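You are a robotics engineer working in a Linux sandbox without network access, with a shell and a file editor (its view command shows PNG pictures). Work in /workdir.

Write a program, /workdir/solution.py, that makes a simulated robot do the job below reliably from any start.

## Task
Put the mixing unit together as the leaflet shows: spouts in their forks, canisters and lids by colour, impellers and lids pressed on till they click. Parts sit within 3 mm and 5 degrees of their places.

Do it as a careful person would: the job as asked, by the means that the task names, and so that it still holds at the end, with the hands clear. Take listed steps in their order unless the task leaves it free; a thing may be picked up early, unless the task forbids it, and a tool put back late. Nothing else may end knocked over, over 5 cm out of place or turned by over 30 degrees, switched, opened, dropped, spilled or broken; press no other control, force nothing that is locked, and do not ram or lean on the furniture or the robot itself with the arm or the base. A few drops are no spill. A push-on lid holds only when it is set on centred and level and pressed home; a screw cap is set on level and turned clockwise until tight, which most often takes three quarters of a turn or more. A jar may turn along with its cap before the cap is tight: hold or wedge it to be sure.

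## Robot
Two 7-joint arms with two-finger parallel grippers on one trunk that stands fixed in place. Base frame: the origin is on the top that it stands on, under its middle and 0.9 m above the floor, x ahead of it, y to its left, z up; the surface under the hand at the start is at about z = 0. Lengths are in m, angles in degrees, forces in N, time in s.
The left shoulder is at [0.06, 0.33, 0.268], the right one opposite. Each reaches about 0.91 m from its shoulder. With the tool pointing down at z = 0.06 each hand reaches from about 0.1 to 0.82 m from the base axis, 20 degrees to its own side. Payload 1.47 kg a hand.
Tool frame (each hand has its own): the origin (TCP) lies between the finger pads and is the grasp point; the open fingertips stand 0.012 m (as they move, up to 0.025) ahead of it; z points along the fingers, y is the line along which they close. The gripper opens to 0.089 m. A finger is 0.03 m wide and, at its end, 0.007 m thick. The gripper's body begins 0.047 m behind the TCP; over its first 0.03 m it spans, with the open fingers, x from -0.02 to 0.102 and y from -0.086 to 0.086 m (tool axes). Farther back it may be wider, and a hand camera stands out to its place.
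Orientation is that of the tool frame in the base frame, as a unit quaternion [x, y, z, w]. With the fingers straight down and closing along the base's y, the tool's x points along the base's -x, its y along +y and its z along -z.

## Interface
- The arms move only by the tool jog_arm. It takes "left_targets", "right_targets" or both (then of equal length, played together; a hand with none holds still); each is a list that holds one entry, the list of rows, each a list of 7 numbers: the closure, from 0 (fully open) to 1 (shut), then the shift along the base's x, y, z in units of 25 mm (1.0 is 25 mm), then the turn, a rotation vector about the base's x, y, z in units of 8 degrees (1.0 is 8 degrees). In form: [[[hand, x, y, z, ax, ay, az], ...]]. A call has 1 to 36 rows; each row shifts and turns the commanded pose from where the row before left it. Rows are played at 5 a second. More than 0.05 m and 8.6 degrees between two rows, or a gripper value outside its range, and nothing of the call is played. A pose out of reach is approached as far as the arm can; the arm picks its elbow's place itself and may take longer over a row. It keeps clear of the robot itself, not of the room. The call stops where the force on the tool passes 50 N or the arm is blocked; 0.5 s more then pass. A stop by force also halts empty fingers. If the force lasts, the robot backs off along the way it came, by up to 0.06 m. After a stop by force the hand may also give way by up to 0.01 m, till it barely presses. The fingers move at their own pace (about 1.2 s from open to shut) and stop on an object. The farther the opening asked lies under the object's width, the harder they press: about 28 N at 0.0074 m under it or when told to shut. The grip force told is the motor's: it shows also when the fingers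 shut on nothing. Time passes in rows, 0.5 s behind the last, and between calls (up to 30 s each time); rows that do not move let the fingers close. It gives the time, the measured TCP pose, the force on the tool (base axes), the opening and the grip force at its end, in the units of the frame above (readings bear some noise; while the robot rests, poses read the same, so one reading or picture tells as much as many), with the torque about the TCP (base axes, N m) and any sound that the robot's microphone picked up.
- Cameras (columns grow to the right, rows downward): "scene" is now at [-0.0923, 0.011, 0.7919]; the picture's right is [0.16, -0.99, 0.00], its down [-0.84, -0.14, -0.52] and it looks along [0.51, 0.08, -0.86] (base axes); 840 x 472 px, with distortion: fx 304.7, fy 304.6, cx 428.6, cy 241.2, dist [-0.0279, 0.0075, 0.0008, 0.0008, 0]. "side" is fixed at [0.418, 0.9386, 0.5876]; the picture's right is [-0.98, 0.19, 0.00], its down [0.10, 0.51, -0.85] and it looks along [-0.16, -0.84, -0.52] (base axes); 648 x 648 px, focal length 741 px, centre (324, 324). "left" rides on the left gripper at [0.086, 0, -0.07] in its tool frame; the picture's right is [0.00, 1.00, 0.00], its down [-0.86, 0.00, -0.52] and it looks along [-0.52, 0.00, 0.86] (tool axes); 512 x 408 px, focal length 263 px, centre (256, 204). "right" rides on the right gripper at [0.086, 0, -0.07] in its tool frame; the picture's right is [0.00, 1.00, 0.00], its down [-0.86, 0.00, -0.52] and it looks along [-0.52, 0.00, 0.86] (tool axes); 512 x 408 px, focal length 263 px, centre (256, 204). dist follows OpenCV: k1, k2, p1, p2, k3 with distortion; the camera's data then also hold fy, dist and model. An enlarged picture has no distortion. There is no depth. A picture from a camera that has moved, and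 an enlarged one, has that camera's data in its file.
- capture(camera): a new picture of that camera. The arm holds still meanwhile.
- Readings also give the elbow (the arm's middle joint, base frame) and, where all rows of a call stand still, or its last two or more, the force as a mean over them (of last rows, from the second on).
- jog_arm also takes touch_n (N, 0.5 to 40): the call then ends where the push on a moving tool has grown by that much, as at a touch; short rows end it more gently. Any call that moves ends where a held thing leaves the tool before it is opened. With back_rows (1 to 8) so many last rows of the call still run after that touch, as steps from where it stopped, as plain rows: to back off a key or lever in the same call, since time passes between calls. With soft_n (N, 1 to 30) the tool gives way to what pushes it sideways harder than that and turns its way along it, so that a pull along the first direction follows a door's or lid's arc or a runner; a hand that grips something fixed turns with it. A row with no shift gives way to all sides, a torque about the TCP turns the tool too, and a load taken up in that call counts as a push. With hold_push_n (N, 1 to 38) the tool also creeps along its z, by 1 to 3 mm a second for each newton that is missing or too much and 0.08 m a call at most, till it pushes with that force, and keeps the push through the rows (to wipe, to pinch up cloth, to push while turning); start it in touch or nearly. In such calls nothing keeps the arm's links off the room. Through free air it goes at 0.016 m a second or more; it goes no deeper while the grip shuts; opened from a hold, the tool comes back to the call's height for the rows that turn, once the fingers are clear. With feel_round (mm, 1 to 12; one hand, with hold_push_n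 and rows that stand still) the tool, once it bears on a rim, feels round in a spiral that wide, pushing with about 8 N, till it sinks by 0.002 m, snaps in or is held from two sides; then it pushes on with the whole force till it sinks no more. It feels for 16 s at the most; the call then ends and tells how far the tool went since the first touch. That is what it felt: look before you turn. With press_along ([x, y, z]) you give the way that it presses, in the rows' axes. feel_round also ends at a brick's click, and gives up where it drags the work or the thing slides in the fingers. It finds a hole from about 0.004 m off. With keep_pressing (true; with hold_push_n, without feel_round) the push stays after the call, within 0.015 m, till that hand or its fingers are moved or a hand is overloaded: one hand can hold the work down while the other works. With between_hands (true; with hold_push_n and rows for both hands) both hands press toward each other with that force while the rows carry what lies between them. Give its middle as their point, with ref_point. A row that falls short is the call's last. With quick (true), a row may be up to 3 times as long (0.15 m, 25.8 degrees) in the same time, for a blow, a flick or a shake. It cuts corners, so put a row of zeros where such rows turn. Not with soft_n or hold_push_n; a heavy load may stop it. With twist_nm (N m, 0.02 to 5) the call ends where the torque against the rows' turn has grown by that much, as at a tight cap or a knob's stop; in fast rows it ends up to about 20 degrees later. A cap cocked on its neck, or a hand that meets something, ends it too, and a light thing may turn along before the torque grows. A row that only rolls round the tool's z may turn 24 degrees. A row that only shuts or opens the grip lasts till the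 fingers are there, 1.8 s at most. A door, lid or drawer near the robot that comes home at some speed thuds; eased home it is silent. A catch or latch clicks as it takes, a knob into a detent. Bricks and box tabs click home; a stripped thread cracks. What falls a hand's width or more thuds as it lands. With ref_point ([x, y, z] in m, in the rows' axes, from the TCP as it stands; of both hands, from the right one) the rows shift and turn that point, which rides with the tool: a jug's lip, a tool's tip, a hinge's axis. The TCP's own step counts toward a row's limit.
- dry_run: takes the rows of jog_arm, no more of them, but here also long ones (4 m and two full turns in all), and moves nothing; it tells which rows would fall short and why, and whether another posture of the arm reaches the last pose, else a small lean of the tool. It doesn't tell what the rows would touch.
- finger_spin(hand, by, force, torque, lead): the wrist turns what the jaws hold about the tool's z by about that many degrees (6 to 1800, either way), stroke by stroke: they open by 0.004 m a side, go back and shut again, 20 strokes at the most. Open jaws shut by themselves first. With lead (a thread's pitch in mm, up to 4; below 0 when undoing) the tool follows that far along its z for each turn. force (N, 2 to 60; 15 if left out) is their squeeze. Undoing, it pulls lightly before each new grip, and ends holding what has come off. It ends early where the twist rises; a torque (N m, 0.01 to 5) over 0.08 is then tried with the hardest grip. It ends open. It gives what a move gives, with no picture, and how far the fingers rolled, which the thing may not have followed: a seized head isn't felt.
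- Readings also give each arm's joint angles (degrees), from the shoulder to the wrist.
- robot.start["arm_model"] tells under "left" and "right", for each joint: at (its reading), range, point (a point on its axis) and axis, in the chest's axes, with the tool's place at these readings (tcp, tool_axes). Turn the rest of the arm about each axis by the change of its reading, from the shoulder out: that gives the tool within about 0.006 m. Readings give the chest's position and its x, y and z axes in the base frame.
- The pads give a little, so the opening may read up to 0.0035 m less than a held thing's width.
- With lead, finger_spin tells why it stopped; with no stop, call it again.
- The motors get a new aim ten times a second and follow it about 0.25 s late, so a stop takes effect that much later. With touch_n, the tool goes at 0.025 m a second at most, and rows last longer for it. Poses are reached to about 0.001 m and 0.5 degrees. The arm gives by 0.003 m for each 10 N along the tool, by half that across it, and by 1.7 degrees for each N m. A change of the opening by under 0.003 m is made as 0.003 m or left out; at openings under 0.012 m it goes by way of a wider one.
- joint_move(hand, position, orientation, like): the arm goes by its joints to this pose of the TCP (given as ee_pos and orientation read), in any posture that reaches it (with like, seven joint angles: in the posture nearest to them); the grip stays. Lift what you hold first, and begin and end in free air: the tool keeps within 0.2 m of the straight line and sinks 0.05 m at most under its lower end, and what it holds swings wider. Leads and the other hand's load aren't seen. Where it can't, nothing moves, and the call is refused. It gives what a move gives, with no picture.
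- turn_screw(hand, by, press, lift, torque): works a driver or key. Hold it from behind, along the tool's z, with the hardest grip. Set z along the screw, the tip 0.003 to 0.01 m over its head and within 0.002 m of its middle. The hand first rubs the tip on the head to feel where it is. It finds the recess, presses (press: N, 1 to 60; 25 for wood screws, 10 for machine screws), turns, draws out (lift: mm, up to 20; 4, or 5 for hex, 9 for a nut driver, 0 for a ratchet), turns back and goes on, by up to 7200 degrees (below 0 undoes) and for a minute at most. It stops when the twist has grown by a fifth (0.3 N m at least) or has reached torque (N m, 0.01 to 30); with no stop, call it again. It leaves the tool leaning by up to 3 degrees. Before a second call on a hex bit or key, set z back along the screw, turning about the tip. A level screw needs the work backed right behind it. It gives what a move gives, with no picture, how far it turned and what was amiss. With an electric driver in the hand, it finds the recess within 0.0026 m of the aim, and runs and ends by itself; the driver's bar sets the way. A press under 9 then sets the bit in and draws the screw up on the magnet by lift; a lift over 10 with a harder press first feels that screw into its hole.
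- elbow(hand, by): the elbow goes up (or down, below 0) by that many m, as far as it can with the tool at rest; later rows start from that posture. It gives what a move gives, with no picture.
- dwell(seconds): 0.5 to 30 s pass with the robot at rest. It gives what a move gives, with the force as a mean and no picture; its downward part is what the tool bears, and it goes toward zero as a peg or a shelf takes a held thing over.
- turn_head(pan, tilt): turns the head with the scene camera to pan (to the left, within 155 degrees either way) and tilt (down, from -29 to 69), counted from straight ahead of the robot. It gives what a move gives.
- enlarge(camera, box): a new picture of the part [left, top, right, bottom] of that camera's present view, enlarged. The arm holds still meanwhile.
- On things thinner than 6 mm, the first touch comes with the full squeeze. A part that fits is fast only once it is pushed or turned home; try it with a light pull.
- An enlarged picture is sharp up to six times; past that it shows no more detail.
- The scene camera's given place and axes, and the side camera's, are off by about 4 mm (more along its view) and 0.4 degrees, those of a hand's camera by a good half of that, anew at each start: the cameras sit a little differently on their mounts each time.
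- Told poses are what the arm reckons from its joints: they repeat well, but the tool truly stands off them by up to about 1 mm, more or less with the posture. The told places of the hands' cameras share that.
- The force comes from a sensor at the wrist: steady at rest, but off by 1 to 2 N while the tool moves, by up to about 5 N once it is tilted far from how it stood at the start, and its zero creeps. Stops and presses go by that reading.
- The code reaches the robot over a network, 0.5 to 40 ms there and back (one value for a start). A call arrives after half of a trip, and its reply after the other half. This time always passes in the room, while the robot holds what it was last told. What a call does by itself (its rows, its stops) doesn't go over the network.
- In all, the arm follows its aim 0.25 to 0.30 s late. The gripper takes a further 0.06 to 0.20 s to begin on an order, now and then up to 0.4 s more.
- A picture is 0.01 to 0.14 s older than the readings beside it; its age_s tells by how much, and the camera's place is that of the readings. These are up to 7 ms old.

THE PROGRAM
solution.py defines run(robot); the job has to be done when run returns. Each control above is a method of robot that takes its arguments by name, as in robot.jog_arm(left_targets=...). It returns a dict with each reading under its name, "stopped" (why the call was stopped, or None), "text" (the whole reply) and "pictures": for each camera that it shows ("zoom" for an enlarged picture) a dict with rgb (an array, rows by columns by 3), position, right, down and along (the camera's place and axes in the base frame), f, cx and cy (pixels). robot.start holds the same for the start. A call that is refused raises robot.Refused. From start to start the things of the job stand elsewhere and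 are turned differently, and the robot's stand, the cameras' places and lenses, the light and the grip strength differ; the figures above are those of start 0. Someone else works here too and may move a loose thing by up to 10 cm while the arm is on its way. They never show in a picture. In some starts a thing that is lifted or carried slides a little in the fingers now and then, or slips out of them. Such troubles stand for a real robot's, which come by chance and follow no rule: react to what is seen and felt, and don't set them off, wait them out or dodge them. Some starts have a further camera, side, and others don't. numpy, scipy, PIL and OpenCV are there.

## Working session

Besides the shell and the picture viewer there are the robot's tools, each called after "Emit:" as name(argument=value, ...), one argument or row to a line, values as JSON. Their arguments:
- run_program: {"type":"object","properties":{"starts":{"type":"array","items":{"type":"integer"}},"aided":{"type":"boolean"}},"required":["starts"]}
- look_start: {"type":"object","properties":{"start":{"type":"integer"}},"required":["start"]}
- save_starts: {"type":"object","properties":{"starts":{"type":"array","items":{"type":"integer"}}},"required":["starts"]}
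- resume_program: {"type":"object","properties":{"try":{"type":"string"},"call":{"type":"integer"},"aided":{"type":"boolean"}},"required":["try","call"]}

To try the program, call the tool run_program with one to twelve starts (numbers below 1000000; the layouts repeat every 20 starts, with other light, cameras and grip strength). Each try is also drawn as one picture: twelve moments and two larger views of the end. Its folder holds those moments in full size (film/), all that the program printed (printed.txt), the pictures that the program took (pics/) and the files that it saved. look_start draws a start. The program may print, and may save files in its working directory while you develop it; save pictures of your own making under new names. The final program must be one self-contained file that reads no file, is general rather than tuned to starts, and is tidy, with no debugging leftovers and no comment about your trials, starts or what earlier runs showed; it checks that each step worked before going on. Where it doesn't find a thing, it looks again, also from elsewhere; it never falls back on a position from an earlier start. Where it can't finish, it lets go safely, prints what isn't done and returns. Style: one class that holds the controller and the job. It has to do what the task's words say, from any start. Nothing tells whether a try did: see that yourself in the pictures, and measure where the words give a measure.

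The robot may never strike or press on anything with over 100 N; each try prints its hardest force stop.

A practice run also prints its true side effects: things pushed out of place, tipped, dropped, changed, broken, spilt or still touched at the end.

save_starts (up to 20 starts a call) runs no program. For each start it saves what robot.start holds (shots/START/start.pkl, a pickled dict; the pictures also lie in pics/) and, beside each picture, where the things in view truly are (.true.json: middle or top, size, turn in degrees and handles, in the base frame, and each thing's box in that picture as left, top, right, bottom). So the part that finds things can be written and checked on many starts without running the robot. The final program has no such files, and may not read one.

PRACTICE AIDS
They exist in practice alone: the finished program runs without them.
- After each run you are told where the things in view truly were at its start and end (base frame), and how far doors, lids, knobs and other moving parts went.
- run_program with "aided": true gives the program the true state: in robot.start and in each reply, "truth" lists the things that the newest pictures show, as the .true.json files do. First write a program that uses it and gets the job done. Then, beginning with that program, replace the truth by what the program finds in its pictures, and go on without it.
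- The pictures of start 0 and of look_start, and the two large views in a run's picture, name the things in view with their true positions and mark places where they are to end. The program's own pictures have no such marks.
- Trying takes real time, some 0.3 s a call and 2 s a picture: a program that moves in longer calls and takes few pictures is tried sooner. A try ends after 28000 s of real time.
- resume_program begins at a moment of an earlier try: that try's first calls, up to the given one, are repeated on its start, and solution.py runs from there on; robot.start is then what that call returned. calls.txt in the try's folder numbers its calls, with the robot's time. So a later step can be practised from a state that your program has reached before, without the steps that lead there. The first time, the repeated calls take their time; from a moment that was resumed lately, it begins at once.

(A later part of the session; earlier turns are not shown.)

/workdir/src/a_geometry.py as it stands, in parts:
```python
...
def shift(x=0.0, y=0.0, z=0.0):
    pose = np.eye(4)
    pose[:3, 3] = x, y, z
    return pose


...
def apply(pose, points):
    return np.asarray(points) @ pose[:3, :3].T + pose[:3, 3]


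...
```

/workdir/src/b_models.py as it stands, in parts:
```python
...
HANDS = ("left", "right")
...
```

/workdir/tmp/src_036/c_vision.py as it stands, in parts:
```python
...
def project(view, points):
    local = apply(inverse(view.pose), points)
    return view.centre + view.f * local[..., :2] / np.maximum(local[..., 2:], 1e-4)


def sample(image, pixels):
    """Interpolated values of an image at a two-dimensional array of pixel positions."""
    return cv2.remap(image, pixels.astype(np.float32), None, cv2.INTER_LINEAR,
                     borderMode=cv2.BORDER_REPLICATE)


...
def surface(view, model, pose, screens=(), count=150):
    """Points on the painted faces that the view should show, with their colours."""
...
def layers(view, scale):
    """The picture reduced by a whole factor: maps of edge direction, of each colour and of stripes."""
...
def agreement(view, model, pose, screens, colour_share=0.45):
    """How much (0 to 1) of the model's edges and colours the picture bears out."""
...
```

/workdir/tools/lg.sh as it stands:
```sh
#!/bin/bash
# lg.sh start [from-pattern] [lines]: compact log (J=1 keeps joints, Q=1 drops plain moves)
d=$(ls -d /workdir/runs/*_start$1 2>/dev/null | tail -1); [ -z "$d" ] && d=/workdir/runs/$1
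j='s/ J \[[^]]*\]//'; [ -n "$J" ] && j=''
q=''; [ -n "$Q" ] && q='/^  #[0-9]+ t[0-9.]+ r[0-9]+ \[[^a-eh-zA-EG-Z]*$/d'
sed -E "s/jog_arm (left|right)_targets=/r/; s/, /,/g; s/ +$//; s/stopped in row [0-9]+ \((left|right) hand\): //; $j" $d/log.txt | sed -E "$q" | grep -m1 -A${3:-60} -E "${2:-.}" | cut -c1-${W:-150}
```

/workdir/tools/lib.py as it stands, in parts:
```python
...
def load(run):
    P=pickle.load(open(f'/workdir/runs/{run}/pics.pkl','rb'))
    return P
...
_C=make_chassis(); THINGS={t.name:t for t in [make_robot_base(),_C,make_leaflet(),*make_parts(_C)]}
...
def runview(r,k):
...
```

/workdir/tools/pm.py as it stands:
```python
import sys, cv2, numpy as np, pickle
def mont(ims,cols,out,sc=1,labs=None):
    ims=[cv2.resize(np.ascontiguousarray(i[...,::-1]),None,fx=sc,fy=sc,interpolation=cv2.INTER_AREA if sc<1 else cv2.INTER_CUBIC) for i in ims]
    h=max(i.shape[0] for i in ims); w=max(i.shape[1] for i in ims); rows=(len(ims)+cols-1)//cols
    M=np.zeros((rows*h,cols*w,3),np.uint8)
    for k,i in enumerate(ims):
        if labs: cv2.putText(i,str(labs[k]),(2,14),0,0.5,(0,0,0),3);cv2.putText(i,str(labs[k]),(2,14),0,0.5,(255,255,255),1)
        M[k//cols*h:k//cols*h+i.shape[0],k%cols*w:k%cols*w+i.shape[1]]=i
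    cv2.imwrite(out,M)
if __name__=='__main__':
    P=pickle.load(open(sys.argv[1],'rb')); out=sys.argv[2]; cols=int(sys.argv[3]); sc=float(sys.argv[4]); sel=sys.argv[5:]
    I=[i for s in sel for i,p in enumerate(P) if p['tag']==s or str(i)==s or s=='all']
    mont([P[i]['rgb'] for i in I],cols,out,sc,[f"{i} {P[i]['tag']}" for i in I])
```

```bash
cd /workdir; sed -n 1,76p runs/036_start100/log.txt | grep -E "pic|corr" | cut -c1-250; cat src/b_models.py
```

```text
  #4 pic 0 scene f573
  #5 pic 1 scene f573
  #8 pic 2 left f280
  #11 pic 3 left f282
  #14 pic 4 left f271
    corr [0.4 -0.6 -1.9 0.2 -0.1 -0.1] chassis (221.3,113.4,0.0 h10.4 t0.0) {'scene': [0.99, 0.99, 1.02], 'left': [0.97, 1.0, 1.04], 'right': [1.0, 1.0, 1.0]}
  #19 pic 5 right f277
  #22 pic 6 right f277
  #25 pic 7 right f274
    corr [-1.2 -0.3 -2.4 0.1 0.0 0.0] chassis (222.4,113.0,-0.0 h10.4 t0.0) {'scene': [0.99, 0.99, 1.02], 'left': [0.97, 1.0, 1.04], 'right': [0.95, 1.0, 1.06]}
  #28 pic 8 right f269
  #32 pic 9 left f269
  #35 pic 10 left f269
  #39 pic 11 right f269
  #42 pic 12 right f269
  #46 pic 13 left f269


# ------------------------------------------------------------------- the things (sizes in mm)

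def at(x=0.0, y=0.0, z=0.0):
    return shift(x / 1000, y / 1000, z / 1000)


def spout(radius, start, bend, end_z, paint):
    """A pipe that runs from start to bend, both (x, z), and there turns down to end_z."""
    section = circle(radius, 0, 16)
    pivot = shift(bend[0] - radius - 0.2, 0, bend[1] - radius - 0.2)
    frames = [shift(start[0], 0, start[1])]
    frames += [pivot @ turn("y", angle) @ shift(z=radius + 0.2) for angle in range(0, 91, 18)]
    frames += [shift(bend[0], 0, end_z) @ turn("y", 90)]
    rings = [apply(frame @ turn("y", 90), section) for frame in frames]
    return loft(rings + [np.tile([bend[0], 0, end_z], (16, 1))], paint)


def tub(profile, paint):
    """A closed body with rounded corners, from rings of (half x, half y, z, corner radius)."""
    ends = [(1e-3, 1e-3, ring[2], 1e-3) for ring in (profile[0], profile[-1])]
    return loft([oblong(*ring) for ring in [ends[0], *profile, ends[1]]], paint)


def fence(half_x, half_y, foot, knee, top, paint, pose):
    """A low wall with a lead-in that holds a part in its place."""
    profile = [(0, foot), (0, top), (2.2, knee), (2.2, foot), (0, foot)]
    return loft([oblong(half_x - inset, half_y - inset, z) for inset, z in profile], paint, pose)


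def solid(half_x, half_y, low, high, corner=0.0, pose=np.eye(4)):
    """An upright prism with rounded corners, for keeping clear of things."""
    return (pose @ at(z=(low + high) / 2),
            np.array([half_x, half_y, (high - low) / 2]) / 1000, corner / 1000)


def clearance(points, things):
    """How far each point is from the nearest of the things; below 0 inside one."""
    nearest = np.full(np.shape(points)[:-1], np.inf)
    for item in things:
        for frame, half, corner in item.solids:
            x, y, z = np.moveaxis(np.abs(apply(inverse(item.pose @ frame), points)) - half, -1, 0)
            nearest = np.minimum(nearest, beyond(beyond(x + corner, y + corner) - corner, z))
    return nearest


def beyond(a, b):
    """The signed distance from a square corner, given those from its two sides."""
    return np.hypot(np.maximum(a, 0), np.maximum(b, 0)) + np.minimum(np.maximum(a, b), 0)


def thing(kind, model, solids, colour, repeat, **more):
    """What is known of one thing.

    colour, colours: what it is searched by when upright, and when lying anyhow
    repeat: the turn in degrees after which it looks the same, 0 if it is round
    detail, sure: a model that tells it from look-alikes, and the match needed for that
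    spout: a model of its spout alone, by which its heading is told
    width, tips, waist: its width in the grip, and the heights of the fingertips and of its bulk (mm)
    swing: how many degrees it may turn between the pads
    drop, click: how far over its seat the fingers may leave it, and how far it is pressed home
    place, upset: where it was seen last, and whether it may have fallen over"""
    corners = np.unique(model.triangles.reshape(-1, 3).round(4), axis=0)
    middle = (corners.min(0) + corners.max(0)) / 2
    shown = model.areas * (model.colours == colour) * np.clip(model.normals[:, 2] + 0.1, 0, 1)
    item = SimpleNamespace(
        kind=kind, name=kind, model=model, detail=model, solids=solids, colour=colour, colours=[colour],
        bulk=np.array([*itertools.product(*map(np.linspace, corners.min(0), corners.max(0), (5, 7, 2)))]),
        corners=corners, height=corners[:, 2].max(), radius=np.linalg.norm(corners - middle, axis=1).max(),
        spot=np.average(model.triangles.mean(1), 0, shown), patch=0.35 * np.sqrt(shown.sum()),
        repeat=repeat, sure=0.45, spout=None, swing=86, drop=0.0, click=0.0,
        pose=None, place=None, upset=False, mounted=False)
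    vars(item).update(more)
    return item


def make_chassis():
    pieces = [block((-117.5, 117.5), (-97.4, 97.4), (3, 6.8), ""), fence(27.3, 78.4, 8.3, 11, 13.7, "black", at(88))]
    solids = [solid(118, 98, 0, 6), solid(27.7, 78.7, 0, 14, pose=at(88)),
              solid(34, 94, 0, 40, pose=at(20)), solid(50, 94, 0, 126, pose=at(-64))]
    for y, colour in ((-50, "green"), (50, "brown")):
        pieces += [lathe([(0, 40), (19, 40), (19, 45), (18.1, 48), (0, 48)], "white", at(18, y), 24),
                   lathe([(2.95, 48), (2.95, 59), (1.95, 61), (0, 61)], "", at(18, y), 12),
                   fence(45.8, 29.4, 116.1, 120, 124.1, colour, at(-64, y)),
                   block((-105.2, -22.8), (y - 24.6, y + 24.6), (115.8, 116), colour)]
        solids += [solid(19, 19, 0, 48, 19, at(18, y)), solid(3, 3, 0, 61, 3, at(18, y)),
                   solid(4, 10.6, 0, 66, pose=at(50, y))]
        for side in (-1, 1):
            top = np.array([0, 1.4 * side, 0])
            rings = [oblong(4, 2.4, 40), oblong(4, 2.4, 59), oblong(4, 1, 66) + top, oblong(0, 0, 66) + top]
            pieces.append(loft(rings, "black", at(50, y + 8.15 * side)))
    plain = [block((-114, -14), (-94, 94), (6, 115.8), ""), block((-14, 54), (-94, 94), (6, 40), "black")]
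    return thing("chassis", mesh(*pieces, plain=plain), solids, "green", 360, sure=0.3)


def make_leaflet():
    slope = at(96) @ turn("y", -28)
    triangles, colours = block((-3, 0), (-210, 210), (0, 300), "white")
    solids = [solid(30, 210, 0, 300, pose=slope @ at(-27)), solid(50, 210, 0, 150, pose=at(-46))]
    return thing("leaflet", mesh((apply(slope, triangles), colours)), solids, "white", 360, sure=0.5)


def make_pan():
    profile = [(20, 71, 0, 1), (22, 73, 0, 2), (24, 75, 2, 4), (24, 75, 19.7, 4), (23.7, 74.7, 20, 3.7),
               (22, 70, 19.8, 0.1), (23.5, 74, 19.5, 2)]
    body = loft([oblong(*ring) for ring in profile], ["black"] * 5 + [""])
    bars = [block((-22, 22), (y - 2, y + 2), (19.7, 19.8), "white") for y in range(-68, 69, 8)]
    grille = [block((-22, 22), (-71, 71), (0, 19.7), "grey")]
    return thing("pan", mesh(body, bars[0], bars[-1], plain=grille), [solid(24, 75, 0, 20)], "grey", 180,
                 sure=0.48, colours=["striped", "black"], detail=mesh(body, *bars, plain=grille),
                 width=48, tips=13, waist=10, drop=0.013)


def make_impeller():
    profile = [(0, 0), (15.4, 0), (15.4, 2.9), (6.8, 2.9), (6.8, 20.5), (6.45, 21.5), (5.5, 22), (0, 22)]
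    solids = [solid(15.5, 15.5, 0, 5, 15.5), solid(7, 7, 0, 22, 7)]
    return thing("impeller", mesh(lathe(profile, "red")), solids, "red", 0,
                 sure=0.35, swing=18, width=14, tips=8, waist=2, drop=0.003, click=0.0015)


def spouted(body, pipe, step):
    """A model of a spout alone, with the turns that leave the body behind it looking the same."""
    return SimpleNamespace(model=mesh(pipe, plain=[(body[0], [""] * len(body[1]))]),
                           turns=sorted(range(-180, 180, step), key=abs))


def make_chamber():
    body = lathe([(19.6, 0), (23.6, 0), (23.6, 42), (19.6, 42), (19.6, 0)], "blue")
    pipe = spout(4.85, (23, 19.3), (60, 17.7), 8, "blue")
    solids = [solid(23.6, 23.6, 0, 42, 23.6), solid(21, 5, 8, 24, pose=at(44))]
    return thing("chamber", mesh(body, pipe), solids, "blue", 360,
                 sure=0.35, width=47, tips=19, waist=21, spout=spouted(body, pipe, 4))


def make_funnel():
    profile = [(12, 0), (17, 0), (18.8, 3), (18.8, 8), (23.6, 8), (28, 22), (28, 38), (25, 38),
               (25, 22), (12, 8), (12, 0)]
    return thing("funnel", mesh(lathe(profile, "white")), [solid(28, 28, 0, 38, 28)], "white", 0,
                 sure=0.55, width=55, tips=18, waist=30)


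def make_cover():
    profile = [(12, 0), (23, 0), (24.3, 2), (24.3, 6), (28, 6), (28, 16), (12, 16), (12, 0)]
    return thing("cover", mesh(lathe(profile, "black")), [solid(28, 28, 0, 16, 28)], "black", 0,
                 sure=0.4, width=55, tips=7, waist=11, drop=0.005)


def make_canister(colour):
    powder = "tan" if colour == "green" else "brown"
    profile = [(42.6, 26, z, 4.9) for z in (0, 15.4, 51.1, 70)] + [(40.6, 24, z, 3) for z in (70, 57.4)]
    body = tub(profile, ["", "", colour, "white", "white", "white", powder])
    pipe = spout(7.9, (42, 27.4), (83.5, 27.4), 17, "white")
    solids = [solid(42.6, 26, 0, 70, 5), solid(25, 8, 17, 36, pose=at(67))]
    return thing("canister", mesh(body, pipe), solids, powder, 360, colours=[colour, powder],
                 width=52, tips=40, waist=35, spout=spouted(body, pipe, 180))


def make_lid(colour):
    edge = [(1.6, 6), (0.5, 6.5), (0, 7.6), (0, 13.4), (0.3, 14.7), (1.6, 15)]
    profile = [(38.8, 22, z, 0.8) for z in (0.5, 6)] + [(43.25 - e, 26.85 - e, z, 1.62 - e) for e, z in edge]
    return thing("lid", mesh(tub(profile, colour)), [solid(43.5, 27, 0, 15)], colour, 180,
                 sure=0.5, width=54, tips=4, waist=10.5, drop=0.002, click=0.002)


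def make_parts(chassis):
    """The parts in the leaflet's order, each with the thing that it rests on and its seat there."""
    pan = make_pan()
    pan.below, pan.seat = chassis, at(88, 0, 8)
    lanes = []
    for y, colour, drink in ((-50, "green", "tea"), (50, "brown", "coffee")):
        chamber, funnel, canister = make_chamber(), make_funnel(), make_canister(colour)
        lane = [(make_impeller(), chassis, at(18, y, 48)), (chamber, chassis, at(18, y, 40)),
                (funnel, chamber, at(z=34)), (make_cover(), funnel, at(z=32)),
                (canister, chassis, at(-64, y, 116)), (make_lid(colour), canister, at(z=64))]
        for part, below, seat in lane:
            part.name, part.below, part.seat = f"{drink} {part.kind}", below, seat
        lanes.append([part for part, _, _ in lane])
    return [pan] + [part for pair in zip(*lanes) for part in pair]


def make_robot_base():
    """The arms' columns and the head's post, in the base frame."""
    solids = [solid(42, 42, 0, 100, 42), solid(75, 22, 0, 105, pose=at(10)), solid(50, 20, 0, 700, pose=at(-5))]
    columns = []
    for y in (-330, 330):
        solids.append(solid(47, 47, 0, 320, 47, at(60, y)))
        columns.append(lathe([(65, 0), (65, 12), (47, 12), (47, 170), (70, 220), (70, 320), (0, 320)],
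                             "", at(60, y), 12))
    base = thing("robot", mesh(plain=columns), solids, "", 360)
    base.pose = np.eye(4)
    return base


# -------------------------------------------------------------------------------------- the hand

HANDS = ("left", "right")
SHOULDER = {"left": np.array([0.06, 0.33]), "right": np.array([0.06, -0.33])}
SIDE = {"left": 1, "right": -1}
WRIST = np.array([0, 0, -0.247])
ELBOW_HEIGHT = 0.51
PARKED_JOINTS = [0, -32, -48, 123, -23, 80, -59]
FULL_GAP = 0.089
HOVER = 0.07
PLAY = 0.006
TRAY_FLOOR = 0.004
DOWN = turn("x", 180)
CAMERA = shift(0.086, 0, -0.0707) @ turn("y", -31.07) @ turn("z", 90)


def fingertip(gap):
    """How far the fingertips stand ahead of the TCP at an opening."""
    return np.interp(gap * 1000, [0, 13, 31, 48.6, 62, 76, 89], [24.4, 25.2, 25.2, 23.4, 21.2, 17.3, 12.5]) / 1000


def finger_screen(gap):
    """The fingers as a model that hides things from the hand's camera."""
    pad, tip = gap * 500 + 0.8, fingertip(gap) * 1000
    pieces = []
    for side in (-1, 1):
        pieces += [block((-17, 17), (side * pad, side * (pad + 8)), (tip - 43, tip + 1), ""),
                   block((-9, 9), (side * pad, side * (pad + 15)), (tip - 43, tip - 9), ""),
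                   block((-16, 16), (side * pad, side * (pad + 20)), (tip - 75, tip - 40), ""),
                   block((-8, 8), (side * pad, side * (pad + 50)), (tip - 75, tip - 48), "")]
    return mesh(plain=pieces)


def hand_points(gap):
    """Points on the outside of the hand, in the tool frame."""
    pad, tip = gap * 500, fingertip(gap) * 1000
    knuckle = [np.interp(gap * 1000, (13, 56, 89), values) for values in ((59, 76, 87), (-44, -55, -70))]
    sheets = [((-16, -8, 0, 8, 16), (pad, tip), (pad + 7.5, tip), 2),
              ((-16, 16), (pad + 7.5, tip), (pad + 7.5, tip - 42), 5),
              ((-8, -3, 3, 8), (pad + 14, tip - 10), (pad + 14, tip - 42), 4),
              ((-8, 8), (pad + 14, tip - 42), knuckle, 6),
              ((-24, 0, 24), (8, -47), (53, -47), 4),
              ((-57, -30, 30), (20, -83), (20, -120), 2),
              ((76, 92, 108), (14, -66), (14, -100), 2),
              ((-35, 35), (35, -150), (35, -290), 5)]
    return np.array([(x, side * y, z) for xs, start, end, count in sheets
                     for x in xs for y, z in np.linspace(start, end, count) for side in (-1, 1)]) / 1000


def grips(part):
    """Ways to hold a part: the tool's pose in the part's frame, and a cost for being unusual."""
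    spins = {"pan": (90,), "canister": (0, 180), "chamber": (0, 180, -20, 20, 160, 200, -40, 40)}
    offsets = {"pan": (0, -22, 22, -56, 56, -69, 69), "canister": (0, -15, 15), "lid": (0, -12, 12)}
    for spin, offset, lean in itertools.product(spins.get(part.kind, (0,)), offsets.get(part.kind, (0,)),
                                                (0, -12, 12, -24, 24, -36, 36)):
        corner = np.sign(lean) * max(2, 16 - 0.6 * abs(lean))
        grip = (turn("z", spin) @ at(offset + corner, 0, part.tips) @ turn("y", lean)
                @ shift(-0.016 * np.sign(lean), 0, fingertip(part.width / 1000)) @ DOWN)
        cost = max(lean / 8, -lean / 12) + abs(offset) / 15 + abs(wrap(spin, 180)) / 30
        yield grip, cost
        if abs(lean) == 24 and not offset:
            yield grip @ at(19 * np.sign(lean), 0, -2), cost + 3


def jaws(part):
    """Where the fingers can close on a part: the width there, and frames whose y is the line of closing."""
    spins, along = {"pan": ((90, 270), 55), "canister": ((0, 180), 25), "lid": ((0, 180), 30)}.get(
        part.kind, (range(0, 360, 15), 0))
    levels = {"impeller": {31: [2], 14: [18]}, "chamber": {47: [10, 21, 32]}, "canister": {52: [15, 35, 55]}}
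    for width, heights in levels.get(part.kind, {part.width: [part.waist]}).items():
        yield width / 1000, [turn("z", spin) @ at(x, 0, z)
                             for spin in spins for x in {0, -along, along} for z in heights]
    yield part.height, [turn("z", spin) @ at(x, part.width / 2 - 7, 500 * part.height) @ turn("x", roll)
                        for spin in spins for x in {0, -along, along} for roll in (-90, 90)]
    if part.kind == "lid":
        yield np.ptp(part.corners[:, 0]), [turn("z", spin + 90) @ at(z=part.waist) for spin in spins]


def odd_grips(part, width, frames):
    """Like grips, for a part that has fallen: from any side that is up and where the part lets the fingers by.

    They cost less the more pad is left around the place of touch, and the less of the turn to upright."""
    tip = fingertip(width)
    skin = np.r_[part.corners, part.model.triangles.mean(1)]
    for frame, lean in itertools.product(frames, range(0, 360, 10)):
        way = frame @ turn("y", lean) @ DOWN
        _, slant, upward = (part.pose @ way)[2, :3]
        if abs(slant) > 0.6 or upward > -0.45:
            continue
        cost = max(0, 140 - tilt(way)) / 1.5 + 8 * (abs(slant) + upward) + distance(frame, at(z=part.waist)) / 0.01
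        for margin, side in itertools.product((2, 3.5, 6, 11), (0, -1, 1)):
            grip = way @ at(side * (16 - margin), 0, margin - 1000 * tip)
            x, y, z = apply(inverse(grip), skin).T
            if not np.any((abs(x) < 0.018) & (z < tip + 0.002) & ((abs(y) > width / 2 + 0.002) | (z < -0.04))):
                yield grip, cost + 12 / margin


def tipped(part, grip, degrees):
    """The part's pose once it is tipped over its edge so that the hand which holds it leans less."""
    pose = from_twist(np.r_[0, 0, 0, np.radians(degrees) * unit(np.cross(grip[:3, 2], (0, 0, -1)))])
    edge = part.corners[apply(pose, part.corners)[:, 2].argmin()]
    return shift(*edge * (1, 1, 0) - apply(pose, edge)) @ pose


def alike(part, pose, step=10):
    """The poses in which the part looks as it does in this one."""
    return np.array([pose @ turn("z", angle) for angle in range(0, 360, part.repeat or step)])


def misfit(part, pose):
    """How far any corner of the part is from where it would be in this pose, or in one that looks the same."""
    offsets = apply_each(alike(part, pose, 1), part.corners[::5]) - apply(part.pose, part.corners[::5])
    return np.linalg.norm(offsets, axis=2).max(1).min()


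def polar(hand, tool):
    """The wrist's distance and bearing from the shoulder, and the hand's twist against that bearing."""
    x, y = apply(tool, WRIST)[:2] - SHOULDER[hand]
    bearing = np.degrees(np.arctan2(y, x))
    return np.hypot(x, y), bearing, wrap(heading(tool) - bearing)


def wrist_joint(hand, tools):
    """Where the wrist's bulky joint is for each tool pose: beside the hand's axis, toward the shoulder."""
    wrists, axes = apply_each(tools, WRIST[None])[:, 0], tools[:, :3, 2]
    inward = ((*SHOULDER[hand], 0) - wrists) * (1, 1, 0)
    return wrists + 0.076 * unit(np.cross(axes, np.cross(inward, axes)))


def strain(hand, tool):
    """A cost for a pose near the ends of the arm's reach or of the wrist's turn."""
    radius, _, twist = polar(hand, tool)
    excess = [(abs(twist) - 120) / 28, (0.23 - radius) / 0.025, (radius - 0.5) / 0.1]
    return radius + np.sum(np.maximum(excess, 0) ** 2) if 0.18 < radius < 0.7 else np.inf


def between(start, end, share):
    """The pose that share of the way from start to end."""
    return start @ from_twist(share * to_twist(inverse(start) @ end))


def sweep(hand, start, start_twist, end):
    """Poses from start to end that swing round the shoulder and never wind the wrist past its stop."""
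    a, b = (np.array([*polar(hand, tool), apply(tool, WRIST)[2]]) for tool in (start, end))
    a[2] = start_twist
    leans = [turn("z", -heading(tool)) @ shift(*-tool[:3, 3]) @ tool for tool in (start, end)]
    count = max(abs(b[1] + b[2] - a[1] - a[2]) / 7.5, distance(start, end) / 0.04, 1)
    poses = []
    for share in np.linspace(0, 1, int(np.ceil(count)) + 1):
        radius, bearing, twist, height = a + share * (b - a)
        poses.append(shift(*SHOULDER[hand], height) @ turn("z", bearing) @ shift(radius) @ turn("z", twist)
                     @ between(*leans, share) @ shift(*-WRIST))
    return poses
```

```bash
cd /workdir; cat src/a_geometry.py; for r in runs/036_* runs/027_*; do echo $r $(grep -h "disc .* funnel" $r/log.txt | awk '{print $4}' | tr '\n' ' '); done
```

```text
"""Assembles the drinks machine's mixing unit in the order that its leaflet shows.

Things are found by fitting 3D models of them to the edges in camera pictures. Each part is taken
with a grip that clears its neighbours, measured again in the hand, brought over its seat with the
hand's camera, set down by touch, and checked before the next one is fetched.

Poses are 4x4 matrices in metres. A model's origin is the middle of its foot; +x is its front.
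"""
import itertools
from contextlib import suppress
from types import SimpleNamespace

import cv2
import numpy as np
from scipy.ndimage import gaussian_filter
from scipy.optimize import least_squares
from scipy.spatial.transform import Rotation


# ---------------------------------------------------------------------------------------- poses

def shift(x=0.0, y=0.0, z=0.0):
    pose = np.eye(4)
    pose[:3, 3] = x, y, z
    return pose


def turn(axis, degrees):
    pose = np.eye(4)
    i, j = {"x": (1, 2), "y": (2, 0), "z": (0, 1)}[axis]
    pose[i, i] = pose[j, j] = np.cos(np.radians(degrees))
    pose[j, i] = np.sin(np.radians(degrees))
    pose[i, j] = -pose[j, i]
    return pose


def from_twist(twist):
    """The pose for three shifts and a rotation vector."""
    pose = shift(*twist[:3])
    pose[:3, :3] = Rotation.from_rotvec(twist[3:]).as_matrix()
    return pose


def to_twist(pose):
    return np.r_[pose[:3, 3], Rotation.from_matrix(pose[:3, :3]).as_rotvec()]


def inverse(pose):
    return np.linalg.inv(pose)


def apply(pose, points):
    return np.asarray(points) @ pose[:3, :3].T + pose[:3, 3]


def apply_each(poses, points):
    poses = np.reshape(poses, (-1, 4, 4))
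    return points @ poses[:, :3, :3].transpose(0, 2, 1) + poses[:, None, :3, 3]


def unit(vectors):
    return vectors / np.maximum(np.linalg.norm(vectors, axis=-1, keepdims=True), 1e-12)


def wrap(degrees, period=360.0):
    return (degrees + period / 2) % period - period / 2


def heading(pose):
    return np.degrees(np.arctan2(pose[1, 0], pose[0, 0]))


def tilt(pose):
    return np.degrees(np.arccos(np.clip(pose[2, 2], -1, 1)))


def distance(a, b):
    return np.linalg.norm(a[:3, 3] - b[:3, 3])


# --------------------------------------------------------------------------------------- meshes

def circle(radius, z, count=48):
    angles = np.arange(count) * 2 * np.pi / count
    return np.c_[radius * np.cos(angles), radius * np.sin(angles), np.full(count, z)]


def oblong(half_x, half_y, z, corner=0.0):
    """A rectangular ring, with rounded corners if a corner radius is given."""
    ring = []
    for quarter, signs in enumerate([(1, 1), (-1, 1), (-1, -1), (1, -1)]):
        for angle in np.radians(90 * quarter + np.linspace(0, 90, 5 if corner else 1)):
            ring.append([signs[0] * (half_x - corner) + corner * np.cos(angle),
                         signs[1] * (half_y - corner) + corner * np.sin(angle), z])
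    return np.array(ring)


def loft(rings, paint, pose=np.eye(4)):
    """A skin over rings (in mm) that run from the foot up the outside and down the inside.

    paint names one colour, or one for each band. Returns triangles and their colours."""
    paints = paint if isinstance(paint, list) else [paint] * (len(rings) - 1)
    triangles, colours = [], []
    for low, high, colour in zip(rings, rings[1:], paints):
        low_next, high_next = np.roll(low, -1, axis=0), np.roll(high, -1, axis=0)
        triangles += [np.stack([low, low_next, high_next], 1), np.stack([low, high_next, high], 1)]
        colours += [colour] * (2 * len(low))
    return apply(pose, np.concatenate(triangles) / 1000), colours


def lathe(profile, paint, pose=np.eye(4), count=48):
    return loft([circle(radius, z, count) for radius, z in profile], paint, pose)


def block(xs, ys, zs, paint):
    half_x, half_y = abs(xs[1] - xs[0]) / 2, abs(ys[1] - ys[0]) / 2
    rings = [oblong(0, 0, zs[0]), oblong(half_x, half_y, zs[0]),
             oblong(half_x, half_y, zs[1]), oblong(0, 0, zs[1])]
    return loft(rings, paint, shift(np.mean(xs) / 1000, np.mean(ys) / 1000))


def mesh(*pieces, plain=()):
    """Joins lofts into a model. The plain ones hide what is behind them but give no edges."""
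    triangles = np.concatenate([piece[0] for piece in pieces + tuple(plain)])
    colours = np.concatenate([piece[1] for piece in pieces + tuple(plain)])
    edged = np.arange(len(triangles)) < sum(len(piece[0]) for piece in pieces)
    normals = np.cross(triangles[:, 1] - triangles[:, 0], triangles[:, 2] - triangles[:, 0])
    areas = np.linalg.norm(normals, axis=1) / 2
    real = areas > 1e-11
    triangles, colours, areas, normals = triangles[real], colours[real], areas[real], unit(normals[real])
    owner = {}
    for face in np.flatnonzero(edged[real]):
        corners = [tuple(corner) for corner in np.round(triangles[face], 7)]
        owner.update({(corners[i - 1], corners[i]): face for i in range(3)})
    shared = [edge for edge in owner if edge[0] < edge[1] and edge[::-1] in owner]
    ends = np.array(shared).reshape(-1, 2, 3)
    sides = np.array([(owner[edge], owner[edge[::-1]]) for edge in shared], int).reshape(-1, 2)
    bend = np.sum(normals[sides[:, 0]] * normals[sides[:, 1]], axis=1)
    sharp = (bend < 0.6) | (colours[sides[:, 0]] != colours[sides[:, 1]])
    useful = sharp | (bend < 0.9999)
    return SimpleNamespace(triangles=triangles, colours=colours, normals=normals, areas=areas,
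                           ends=ends[useful], sides=sides[useful], sharp=sharp[useful])


def joined(things):
    """One model of several things as they stand, in the frame of the first."""
    pieces, count = [], 0
    for item in things:
        model, pose = item.model, inverse(things[0].pose) @ item.pose if pieces else np.eye(4)
        pieces.append(dict(vars(model), triangles=apply(pose, model.triangles), ends=apply(pose, model.ends),
                           normals=model.normals @ pose[:3, :3].T, sides=model.sides + count))
        count += len(model.triangles)
    return SimpleNamespace(**{key: np.concatenate([piece[key] for piece in pieces]) for key in pieces[0]})
runs/036_start100 0.50 0.50 0.42 0.42 0.43 0.43 0.45 0.45 0.30 0.30
runs/036_start103 0.84 0.88
runs/036_start104 0.85 0.88
runs/036_start106 0.78 0.82
runs/036_start107 0.80 0.77
runs/036_start109 0.71 0.69
runs/036_start110 0.80 0.79
runs/036_start111 0.86 0.85
runs/036_start112 0.84 0.84
runs/036_start115 0.83 0.86 0.84
runs/036_start117 0.83 0.84
runs/036_start119 0.77 0.85
runs/027_start80
runs/027_start81 0.90 0.90
runs/027_start82 0.78 0.76
runs/027_start85 0.87 0.87
runs/027_start88 0.85 0.86
runs/027_start89 0.27
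runs/027_start91 0.81 0.74
runs/027_start93 0.89 0.89
runs/027_start94 0.74 0.64
runs/027_start96 0.84 0.84
runs/027_start98 0.83 0.86
runs/027_start99 0.83 0.83
```

```bash
cd /workdir/tools; export OMP_NUM_THREADS=1; cat > t30.py <<'E'
from lib import *
v,T,m=runview('036_start100',8)
f=copy.copy(THINGS['tea funnel']); P=shift(.2932,-.1616,.004)
u=project(v,apply(P,(0,0.04,0.02))).astype(int)
im=np.clip(v.rgb,0,255).astype(np.uint8)
crop=im[max(0,u[1]-70):u[1]+70,max(0,u[0]-90):u[0]+90]
cv2.imwrite('../tmp/m.png',cv2.resize(crop,None,fx=4,fy=4,interpolation=cv2.INTER_CUBIC)[...,::-1])
for P in (P,shift(.2932,-.075,.004)):
    s,c=surface(v,f.model,P,list(T.values()),300)
    rgb=sample(v.rgb,project(v,s)[:,None])
    hsv=cv2.cvtColor(rgb,cv2.COLOR_RGB2HSV)[:,0]
    print(agreement(v,f.model,P,list(T.values()),0),agreement(v,f.model,P,list(T.values()),0.9),np.percentile(hsv,(10,50,90),axis=0))
E
python t30.py
```

```text
0.9050620287723982 0.504105316568033 [[ 34.71   0.12  85.49]
 [ 36.82   0.15 107.14]
 [ 39.36   0.35 148.  ]]
0.8217502839492246 0.4304071868749539 [[ 33.69   0.08  86.94]
 [ 35.73   0.15 100.53]
 [ 38.95   0.2  159.7 ]]
```

View /workdir/tmp/m.png

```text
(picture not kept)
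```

```bash
cd /workdir/tools; export OMP_NUM_THREADS=1; cat > t31.py <<'E'
from lib import *
for d in sorted(glob.glob('/workdir/runs/036_*')+glob.glob('/workdir/runs/027_*')+glob.glob('/workdir/runs/022_*')):
    r=os.path.basename(d); P=load(r); out=[]
    for k,m in enumerate(P[:14]):
        if not m['step'].startswith('scan'): continue
        v,T,m=runview(r,k)
        y=layers(v,1)['yellow']>0.5
        s=f"tray{np.median(v.rgb.max(2)[y]):.0f}/all{v.rgb.mean():.0f}" if y.any() else 'none'
        seen=set()
        for n,sc,p in m['fits']:
            it=THINGS[n]
            if it.kind in('funnel','cover') and sc>0.42 and it.kind not in seen:
                seen.add(it.kind)
                sp,c=surface(v,it.model,p,[],300)
                if len(sp)>5: s+=f" {it.kind[0]}{np.median(sample(v.rgb,project(v,sp)[:,None]).max(2)):.0f}({sc:.2f})"
        out.append(s)
    print(r,' | '.join(out[:3]))
E
python t31.py
```

```text
022_start60 tray144/all100 f123(0.77) c83(0.85) | tray193/all108 | tray184/all106
022_start61 tray179/all120 f147(0.86) c105(0.72) | tray233/all145 | tray200/all118
022_start63 tray197/all131 f175(0.88) c102(0.75) | tray205/all113 | tray206/all111
022_start64 tray200/all128 f174(0.85) c107(0.62) | tray215/all127 | tray178/all104
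022_start66 tray226/all146 f193(0.73) c114(0.54) | tray203/all119 | tray201/all113
022_start67 tray185/all121 f157(0.77) c92(0.80) | tray226/all132 | tray203/all118
022_start70 tray192/all125 f161(0.85) c102(0.69) | tray218/all118 | tray181/all100
022_start72 tray211/all138 f168(0.68) c106(0.69) | tray221/all127 | tray203/all112
022_start74 tray253/all145 f211(0.83) c102(0.70) | tray226/all122 | tray208/all115
022_start75 tray183/all128 f161(0.87) c75(0.84) | tray205/all111 | tray223/all124
022_start77 tray194/all134 f171(0.89) c83(0.87) | tray193/all112 | tray205/all117
022_start79 tray223/all145 f183(0.88) c107(0.76) | tray222/all131 | tray201/all116
027_start80 
027_start81 tray156/all112 f155(0.90) c97(0.86) | tray205/all122 | tray215/all127
027_start82 tray216/all138 f183(0.78) c118(0.44) | tray220/all130 | tray209/all120
027_start85 tray216/all139 f193(0.87) c104(0.75) | tray227/all137 | tray219/all127
027_start88 tray178/all117 f159(0.85) c97(0.74) | tray198/all113 | tray183/all102
027_start89 tray148/all119 | tray218/all122 | tray212/all120
027_start91 tray193/all121 f145(0.81) c86(0.76) | tray207/all120 | tray197/all110
027_start93 tray189/all127 f176(0.89) c85(0.84) | tray249/all127 | tray226/all118
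027_start94 tray214/all148 f173(0.74) c104(0.76) | tray239/all124 | tray237/all125
027_start96 tray173/all112 f148(0.84) c92(0.75) | tray232/all115 | tray208/all107
027_start98 tray210/all135 f179(0.83) c101(0.72) | tray209/all124 | tray196/all115
027_start99 tray231/all142 f194(0.83) c111(0.55) | tray208/all124 | tray225/all129
036_start100 tray126/all86 f107(0.50) | tray199/all110 f173(0.42) | tray185/all104
036_start103 tray185/all122 f160(0.84) c102(0.73) | tray199/all110 | tray203/all111
036_start104 tray192/all127 f166(0.85) c90(0.81) | tray211/all120 | tray202/all115
036_start106 tray178/all117 f146(0.78) c83(0.78) | tray153/all85 | tray158/all86
036_start107 tray190/all123 f165(0.80) c104(0.71) | tray194/all108 | tray193/all106
036_start109 tray155/all106 f129(0.71) c87(0.79) | tray175/all100 | tray186/all110
036_start110 tray205/all130 f168(0.80) c93(0.85) | tray205/all109 | tray180/all99
036_start111 tray200/all126 f165(0.86) c95(0.74) | tray171/all102 | tray188/all108
036_start112 tray205/all132 f180(0.84) c95(0.76) | tray215/all125 | tray201/all116
036_start115 tray165/all111 f146(0.83) c97(0.73) | tray183/all102 | tray179/all103
036_start117 tray175/all113 f157(0.83) c85(0.77) | tray211/all123 | tray216/all121
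036_start119 tray174/all114 f130(0.77) c82(0.86) | tray189/all107 | tray166/all91
```

```bash
cd /workdir; grep -n -E "!!|tumble|MOUNT|reg .*funnel" runs/036_start100/log.txt | awk '!/tumble/ || $11>0.4 || $12>0.4' | grep -v "ev -" | grep -v "ev 0 " | cut -c1-170 | head -70
```

```text
74:MOUNT PAN left
149:MOUNT TEA IMPELLER left
197:MOUNT COFFEE IMPELLER left
243:MOUNT TEA CHAMBER right
278:MOUNT COFFEE CHAMBER right
313:MOUNT TEA FUNNEL right
327:    tumble tea funnel seed [302.0, -59.0, 38.0] ev 85 0.84 (291.9,-75.1,3.4 h-108.5 t1.2) T1 4.6s
335:    tumble tea funnel seed [292.0, -75.0, 22.0] ev 180 0.61 (292.5,-74.1,3.4 h-105.1 t0.1) T0 5.5s
341:    reg tea funnel 0.75 d [-0.2 0.5 0.0 0.0 0.0 0.0]
346:    reg tea funnel 0.80 d [-0.3 -0.2 0.0 0.0 0.0 0.0]
349:    reg tea funnel 0.73 d [0.3 -0.2 0.0 0.0 0.0 0.0]
355:    reg tea funnel 0.81 d [-0.0 0.0 -0.0 0.0 -0.0 0.0]
359:    reg tea funnel 0.84 d [0.7 0.5 0.7 0.2 -0.3 0.0]
369:    reg tea funnel 0.81 d [0.1 -0.2 0.0 -0.0 0.0 0.0]
370:MOUNT COFFEE FUNNEL left
426:    tumble coffee funnel seed [308.0, -170.0, 26.0] ev 42 0.52 (293.5,-162.1,4.1 h160.0 t0.4) T0 4.8s
435:    tumble coffee funnel seed [276.0, -174.0, 38.0] ev 42 0.52 (293.5,-162.1,4.1 h169.1 t0.4) T0 4.6s
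444:    tumble coffee funnel seed [296.0, -142.0, 46.0] ev 43 0.53 (293.5,-162.1,4.1 h-179.6 t0.4) T0 4.9s
531:    tumble coffee funnel seed [466.0, -142.0, 34.0] ev 2 0.42 (499.2,-143.0,36.6 h-48.9 t84.2) T84 3.5s
610: !! it is not to be seen
621:MOUNT COFFEE FUNNEL right
678:    tumble coffee funnel seed [304.0, -170.0, 22.0] ev 60 0.62 (293.5,-162.5,3.6 h-93.7 t0.5) T0 5.7s
687:    tumble coffee funnel seed [276.0, -174.0, 34.0] ev 61 0.62 (293.5,-162.5,3.6 h171.5 t0.5) T0 5.5s
695:    tumble coffee funnel seed [293.0, -162.0, 23.0] ev 120 0.51 (293.3,-161.9,3.8 h111.9 t0.1) T0 5.9s
701:    reg coffee funnel 0.59 d [-0.3 -0.1 0.0 0.0 0.0 -0.0]
706:    reg coffee funnel 0.02 d [1.1 0.0 0.0 0.0 0.0 -0.0]
707: !! it is not where it was
718:MOUNT COFFEE FUNNEL right
735:    tumble coffee funnel seed [285.0, -102.0, 42.0] ev 23 0.42 (302.5,-82.6,3.4 h157.8 t0.5) T1 5.7s
743:    tumble coffee funnel seed [302.0, -83.0, 22.0] ev 65 0.41 (302.3,-83.2,3.7 h-149.4 t0.1) T0 5.0s
754:    tumble coffee funnel seed [324.0, -86.0, 38.0] ev 33 0.48 (302.5,-82.9,3.6 h165.2 t0.4) T0 5.9s
762:    tumble coffee funnel seed [302.0, -83.0, 23.0] ev 65 0.41 (302.1,-83.1,3.8 h165.0 t0.1) T0 5.6s
763:    tumble coffee funnel seed [296.0, -106.0, 42.0] ev 32 0.47 (302.6,-82.9,3.6 h158.8 t0.4) T0 5.4s
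949: !! it is not to be seen
963:MOUNT COFFEE FUNNEL left
972:    tumble coffee funnel seed [321.0, -78.0, 26.0] ev 38 0.50 (302.1,-82.7,3.4 h174.1 t0.5) T0 5.3s
984:    tumble coffee funnel seed [289.0, -102.0, 42.0] ev 39 0.50 (302.1,-82.8,3.4 h162.0 t0.5) T0 5.0s
992:    tumble coffee funnel seed [302.0, -83.0, 22.0] ev 69 0.42 (302.5,-83.1,4.1 h165.3 t0.2) T0 5.6s
1005:    tumble coffee funnel seed [320.0, -98.0, 42.0] ev 34 0.48 (302.2,-83.0,4.4 h130.8 t0.3) T0 4.4s
1016:    tumble coffee funnel seed [288.0, -102.0, 42.0] ev 33 0.48 (302.4,-83.0,4.4 h158.1 t0.4) T0 5.7s
1026:    tumble coffee funnel seed [316.0, -66.0, 38.0] ev 34 0.48 (302.3,-83.0,4.5 h165.8 t0.4) T0 5.3s
1105:    tumble coffee funnel seed [54.0, 70.0, 246.0] ev 9 0.46 (47.7,93.8,252.9 h23.1 t85.4) T85 3.8s
1213: !! it is not to be seen
1227:MOUNT COFFEE FUNNEL left
1236:    tumble coffee funnel seed [293.0, -102.0, 42.0] ev 47 0.55 (302.1,-82.8,3.7 h-156.6 t0.5) T0 5.6s
1244:    tumble coffee funnel seed [302.0, -83.0, 23.0] ev 68 0.42 (302.4,-83.3,3.8 h-163.3 t0.1) T0 6.1s
1245:    tumble coffee funnel seed [321.0, -90.0, 38.0] ev 48 0.55 (302.1,-82.9,3.7 h168.5 t0.5) T1 5.6s
1253:    tumble coffee funnel seed [302.0, -83.0, 23.0] ev 97 0.47 (302.3,-83.3,3.6 h-152.3 t0.1) T0 5.7s
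1255:    tumble coffee funnel seed [309.0, -66.0, 22.0] ev 48 0.55 (302.1,-82.9,3.6 h166.4 t0.5) T0 5.2s
1263:    tumble coffee funnel seed [302.0, -83.0, 23.0] ev 82 0.44 (302.3,-83.3,3.7 h-165.0 t0.1) T0 5.8s
1269:    tumble coffee funnel seed [281.0, -74.0, 38.0] ev 48 0.55 (302.1,-82.9,3.6 h126.1 t0.4) T0 5.7s
1284:    tumble coffee funnel seed [300.0, -102.0, 42.0] ev 45 0.54 (302.5,-82.7,5.5 h-173.3 t0.5) T1 5.8s
1292:    tumble coffee funnel seed [302.0, -83.0, 24.0] ev 84 0.45 (302.1,-83.0,4.1 h-140.3 t0.1) T0 6.4s
1293:    tumble coffee funnel seed [288.0, -82.0, 22.0] ev 46 0.54 (302.0,-82.0,4.8 h130.0 t1.6) T2 5.4s
1301:    tumble coffee funnel seed [302.0, -83.0, 24.0] ev 129 0.52 (302.2,-83.3,4.0 h-127.6 t0.1) T0 6.0s
1307:    reg coffee funnel 0.58 d [-0.4 0.1 0.0 0.0 0.0 -0.0]
1312:    reg coffee funnel 0.55 d [-0.1 -0.6 0.0 0.0 0.0 -0.0]
1315:    reg coffee funnel 0.51 d [-0.3 0.4 0.0 0.0 0.0 -0.0]
1321:    reg coffee funnel 0.66 d [0.0 -0.0 0.0 0.0 -0.0 -0.0]
1325:    reg coffee funnel 0.64 d [0.4 0.7 0.6 0.4 -0.3 0.0]
1335:    reg coffee funnel 0.56 d [-0.5 0.5 0.0 0.0 -0.0 0.0]
1336:MOUNT TEA COVER right
1350:    tumble tea cover seed [274.0, 121.0, 82.0] ev 30 0.54 (273.5,108.2,61.2 h-74.6 t88.0) T92 5.7s
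1370:    tumble tea cover seed [284.0, 134.0, 70.0] ev 40 0.53 (280.1,140.0,61.1 h112.8 t66.8) T113 5.2s
1380:    tumble tea cover seed [280.0, 146.0, 46.0] ev 39 0.53 (281.0,139.2,62.8 h106.5 t66.4) T114 4.5s
1389:    tumble tea cover seed [292.0, 110.0, 62.0] ev 32 0.49 (285.4,120.5,65.8 h113.7 t66.4) T114 4.3s
1399:    tumble tea cover seed [292.0, 118.0, 90.0] ev 18 0.43 (302.5,126.0,57.6 h-55.1 t61.5) T62 4.6s
1408:    tumble tea cover seed [292.0, 158.0, 78.0] ev 33 0.49 (280.5,140.5,62.5 h-52.7 t66.4) T114 4.6s
1426:    tumble tea cover seed [-22.0, 42.0, 146.0] ev 14 0.41 (-33.2,30.3,132.8 h65.6 t62.8) T117 3.2s
1428:    tumble tea cover seed [-46.0, 42.0, 134.0] ev 11 0.41 (-31.5,31.2,130.5 h15.7 t71.8) T108 3.2s
```

```bash
cd /workdir; cat tools/bf.sh; for s in 110 112; do echo == $s; grep -n "!!" runs/036_start$s/log.txt; done; tools/bf.sh 112 1 14 2 | cut -c1-200
```

```text
#!/bin/bash
# bf.sh start nth before after: log around the nth setback
/workdir/tools/lg.sh $1 . 100000 > /tmp/l.txt; n=$(grep -n '!!' /tmp/l.txt | sed -n ${2:-1}p | cut -d: -f1); echo "== $1"; sed -n "$((n-${3:-12})),$((n+${4:-0}))p" /tmp/l.txt
== 110
74: !! it is not where it was
116: !! something is in its way
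526: !! it slipped out of the fingers
== 112
80: !! the fingers did not close on it
== 112
  #43 t99.4 r17 [195.9,407.1,108.9] F [-0.3,0.2,-0.2] g 0.0599
  #44 pic 12 left f449
    reg pan 0.79 d [-0.6 0.2 0.0 0.0 0.0 -0.2]
  #45 t101.9 r5 touch_n=6 [195.0,399.3,90.6] F [0.2,0.2,0.2] g 0.0599
    pick left (194.8,379.1,44.9 h90.0 t24.0) polar [ 0.2  47.95 42.01]
  #46 t105.1 r13 touch_n=5 [194.9,378.7,45.3] F [-0.6,0.3,0.2] g 0.0599
  #47 pic 13 left f345
    reg pan 0.46 d [3.7 1.2 -0.3 -0.3 -0.1 0.1]
  #48 t107.7 r1 [194.9,378.9,45.5] F [-0.3,0.5,0.1] g 0.0481
  #49 pic 14 left f343
    reg pan 0.29 d [-0.9 0.1 0.0 -0.0 0.0 -0.4]
 let_go  left
  #50 t109.8 r1 [194.8,378.9,45.4] F [-0.2,0.1,0.1] g 0.0599
  #52 t110.8 r2 [194.8,396.7,86.5] F [-0.1,0.1,-0.1] g 0.0599
 !! the fingers did not close on it
 recover pan left
  #54 t112.0 r3 [195.2,425.2,150.5] F [-0.5,0.0,-0.1] g 0.0599
```

```bash
cd /workdir/tools; export OMP_NUM_THREADS=1; cat > t32.py <<'E'
from lib import *
R=[]
for d in sorted(glob.glob('/workdir/runs/036_*')+glob.glob('/workdir/runs/027_*')+glob.glob('/workdir/runs/022_*')):
    r=os.path.basename(d); P=load(r); out={h:[[],[]] for h in HANDS}
    for k,m in enumerate(P[:14]):
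        if m['cam'] not in HANDS: continue
        if m['step'].startswith('scan'):
            v,T,m=runview(r,k)
            y=layers(v,2)['yellow']>0.5
            out[m['cam']][1].append(np.median(v.rgb[::2,::2][:y.shape[0],:y.shape[1]].max(2)[y]))
        elif m['step'].startswith('calib') and m['fits']:
            v,T,m=runview(r,k)
            sp,c=surface(v,_C.model if False else THINGS['chassis'].model,m['fits'][-1][2],[],1000)
            out[m['cam']][0]+=list(sample(v.rgb,project(v,sp[c=='black'])[:,None]).max(2)[:,0])
    s=''
    for h in HANDS:
        if out[h][0] and out[h][1]:
            b=np.median(out[h][0]); s+=f' {h} black{b:.0f} tray{out[h][1][0]:.0f} ratio{out[h][1][0]/b:.2f}'; R.append((b,out[h][1][0]))
    print(r,s)
R=np.log(R); print(np.exp(R.mean(0)),R.std(0),(R[:,1]-R[:,0]).std())
E
python t32.py
```

```text
022_start60  left black74 tray193 ratio2.61 right black73 tray144 ratio1.99
022_start61  left black86 tray234 ratio2.71 right black82 tray179 ratio2.18
022_start63  left black75 tray205 ratio2.74 right black81 tray197 ratio2.42
022_start64  left black75 tray215 ratio2.86 right black91 tray200 ratio2.20
022_start66  left black78 tray203 ratio2.61 right black97 tray226 ratio2.34
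022_start67  left black84 tray227 ratio2.70 right black71 tray185 ratio2.63
022_start70  left black78 tray218 ratio2.81 right black75 tray192 ratio2.57
022_start72  left black92 tray221 ratio2.40 right black95 tray212 ratio2.23
022_start74  left black87 tray226 ratio2.61 right black110 tray253 ratio2.30
022_start75  left black85 tray205 ratio2.41 right black85 tray183 ratio2.15
022_start77  left black80 tray193 ratio2.41 right black84 tray194 ratio2.33
022_start79  left black74 tray222 ratio3.02 right black77 tray223 ratio2.88
027_start80 
027_start81  left black83 tray205 ratio2.46 right black69 tray157 ratio2.26
027_start82  left black84 tray220 ratio2.62 right black93 tray216 ratio2.31
027_start85  left black92 tray227 ratio2.47 right black87 tray217 ratio2.48
027_start88  left black75 tray198 ratio2.65 right black66 tray178 ratio2.69
027_start89  left black80 tray219 ratio2.73 right black89 tray148 ratio1.66
027_start91  left black82 tray208 ratio2.55 right black82 tray193 ratio2.36
027_start93  left black81 tray249 ratio3.07 right black67 tray190 ratio2.82
027_start94  left black87 tray239 ratio2.74 right black93 tray215 ratio2.31
027_start96  left black83 tray232 ratio2.80 right black74 tray173 ratio2.33
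027_start98  left black80 tray209 ratio2.62 right black89 tray210 ratio2.35
027_start99  left black96 tray208 ratio2.16 right black94 tray231 ratio2.46
036_start100  left black81 tray199 ratio2.47 right black54 tray126 ratio2.32
036_start103  left black83 tray198 ratio2.39 right black74 tray185 ratio2.50
036_start104  left black73 tray212 ratio2.88 right black78 tray192 ratio2.47
036_start106  left black62 tray153 ratio2.45 right black75 tray178 ratio2.38
036_start107  left black70 tray194 ratio2.77 right black72 tray190 ratio2.64
036_start109  left black69 tray175 ratio2.53 right black61 tray155 ratio2.52
036_start110  left black78 tray205 ratio2.64 right black75 tray205 ratio2.72
036_start111  left black78 tray171 ratio2.18 right black79 tray200 ratio2.54
036_start112  left black89 tray215 ratio2.41 right black81 tray205 ratio2.53
036_start115  left black70 tray183 ratio2.62 right black78 tray165 ratio2.13
036_start117  left black75 tray212 ratio2.82 right black68 tray175 ratio2.58
036_start119  left black70 tray188 ratio2.68 right black78 tray174 ratio2.23
[ 79.26 197.6 ] [0.12 0.13] 0.10177676
```

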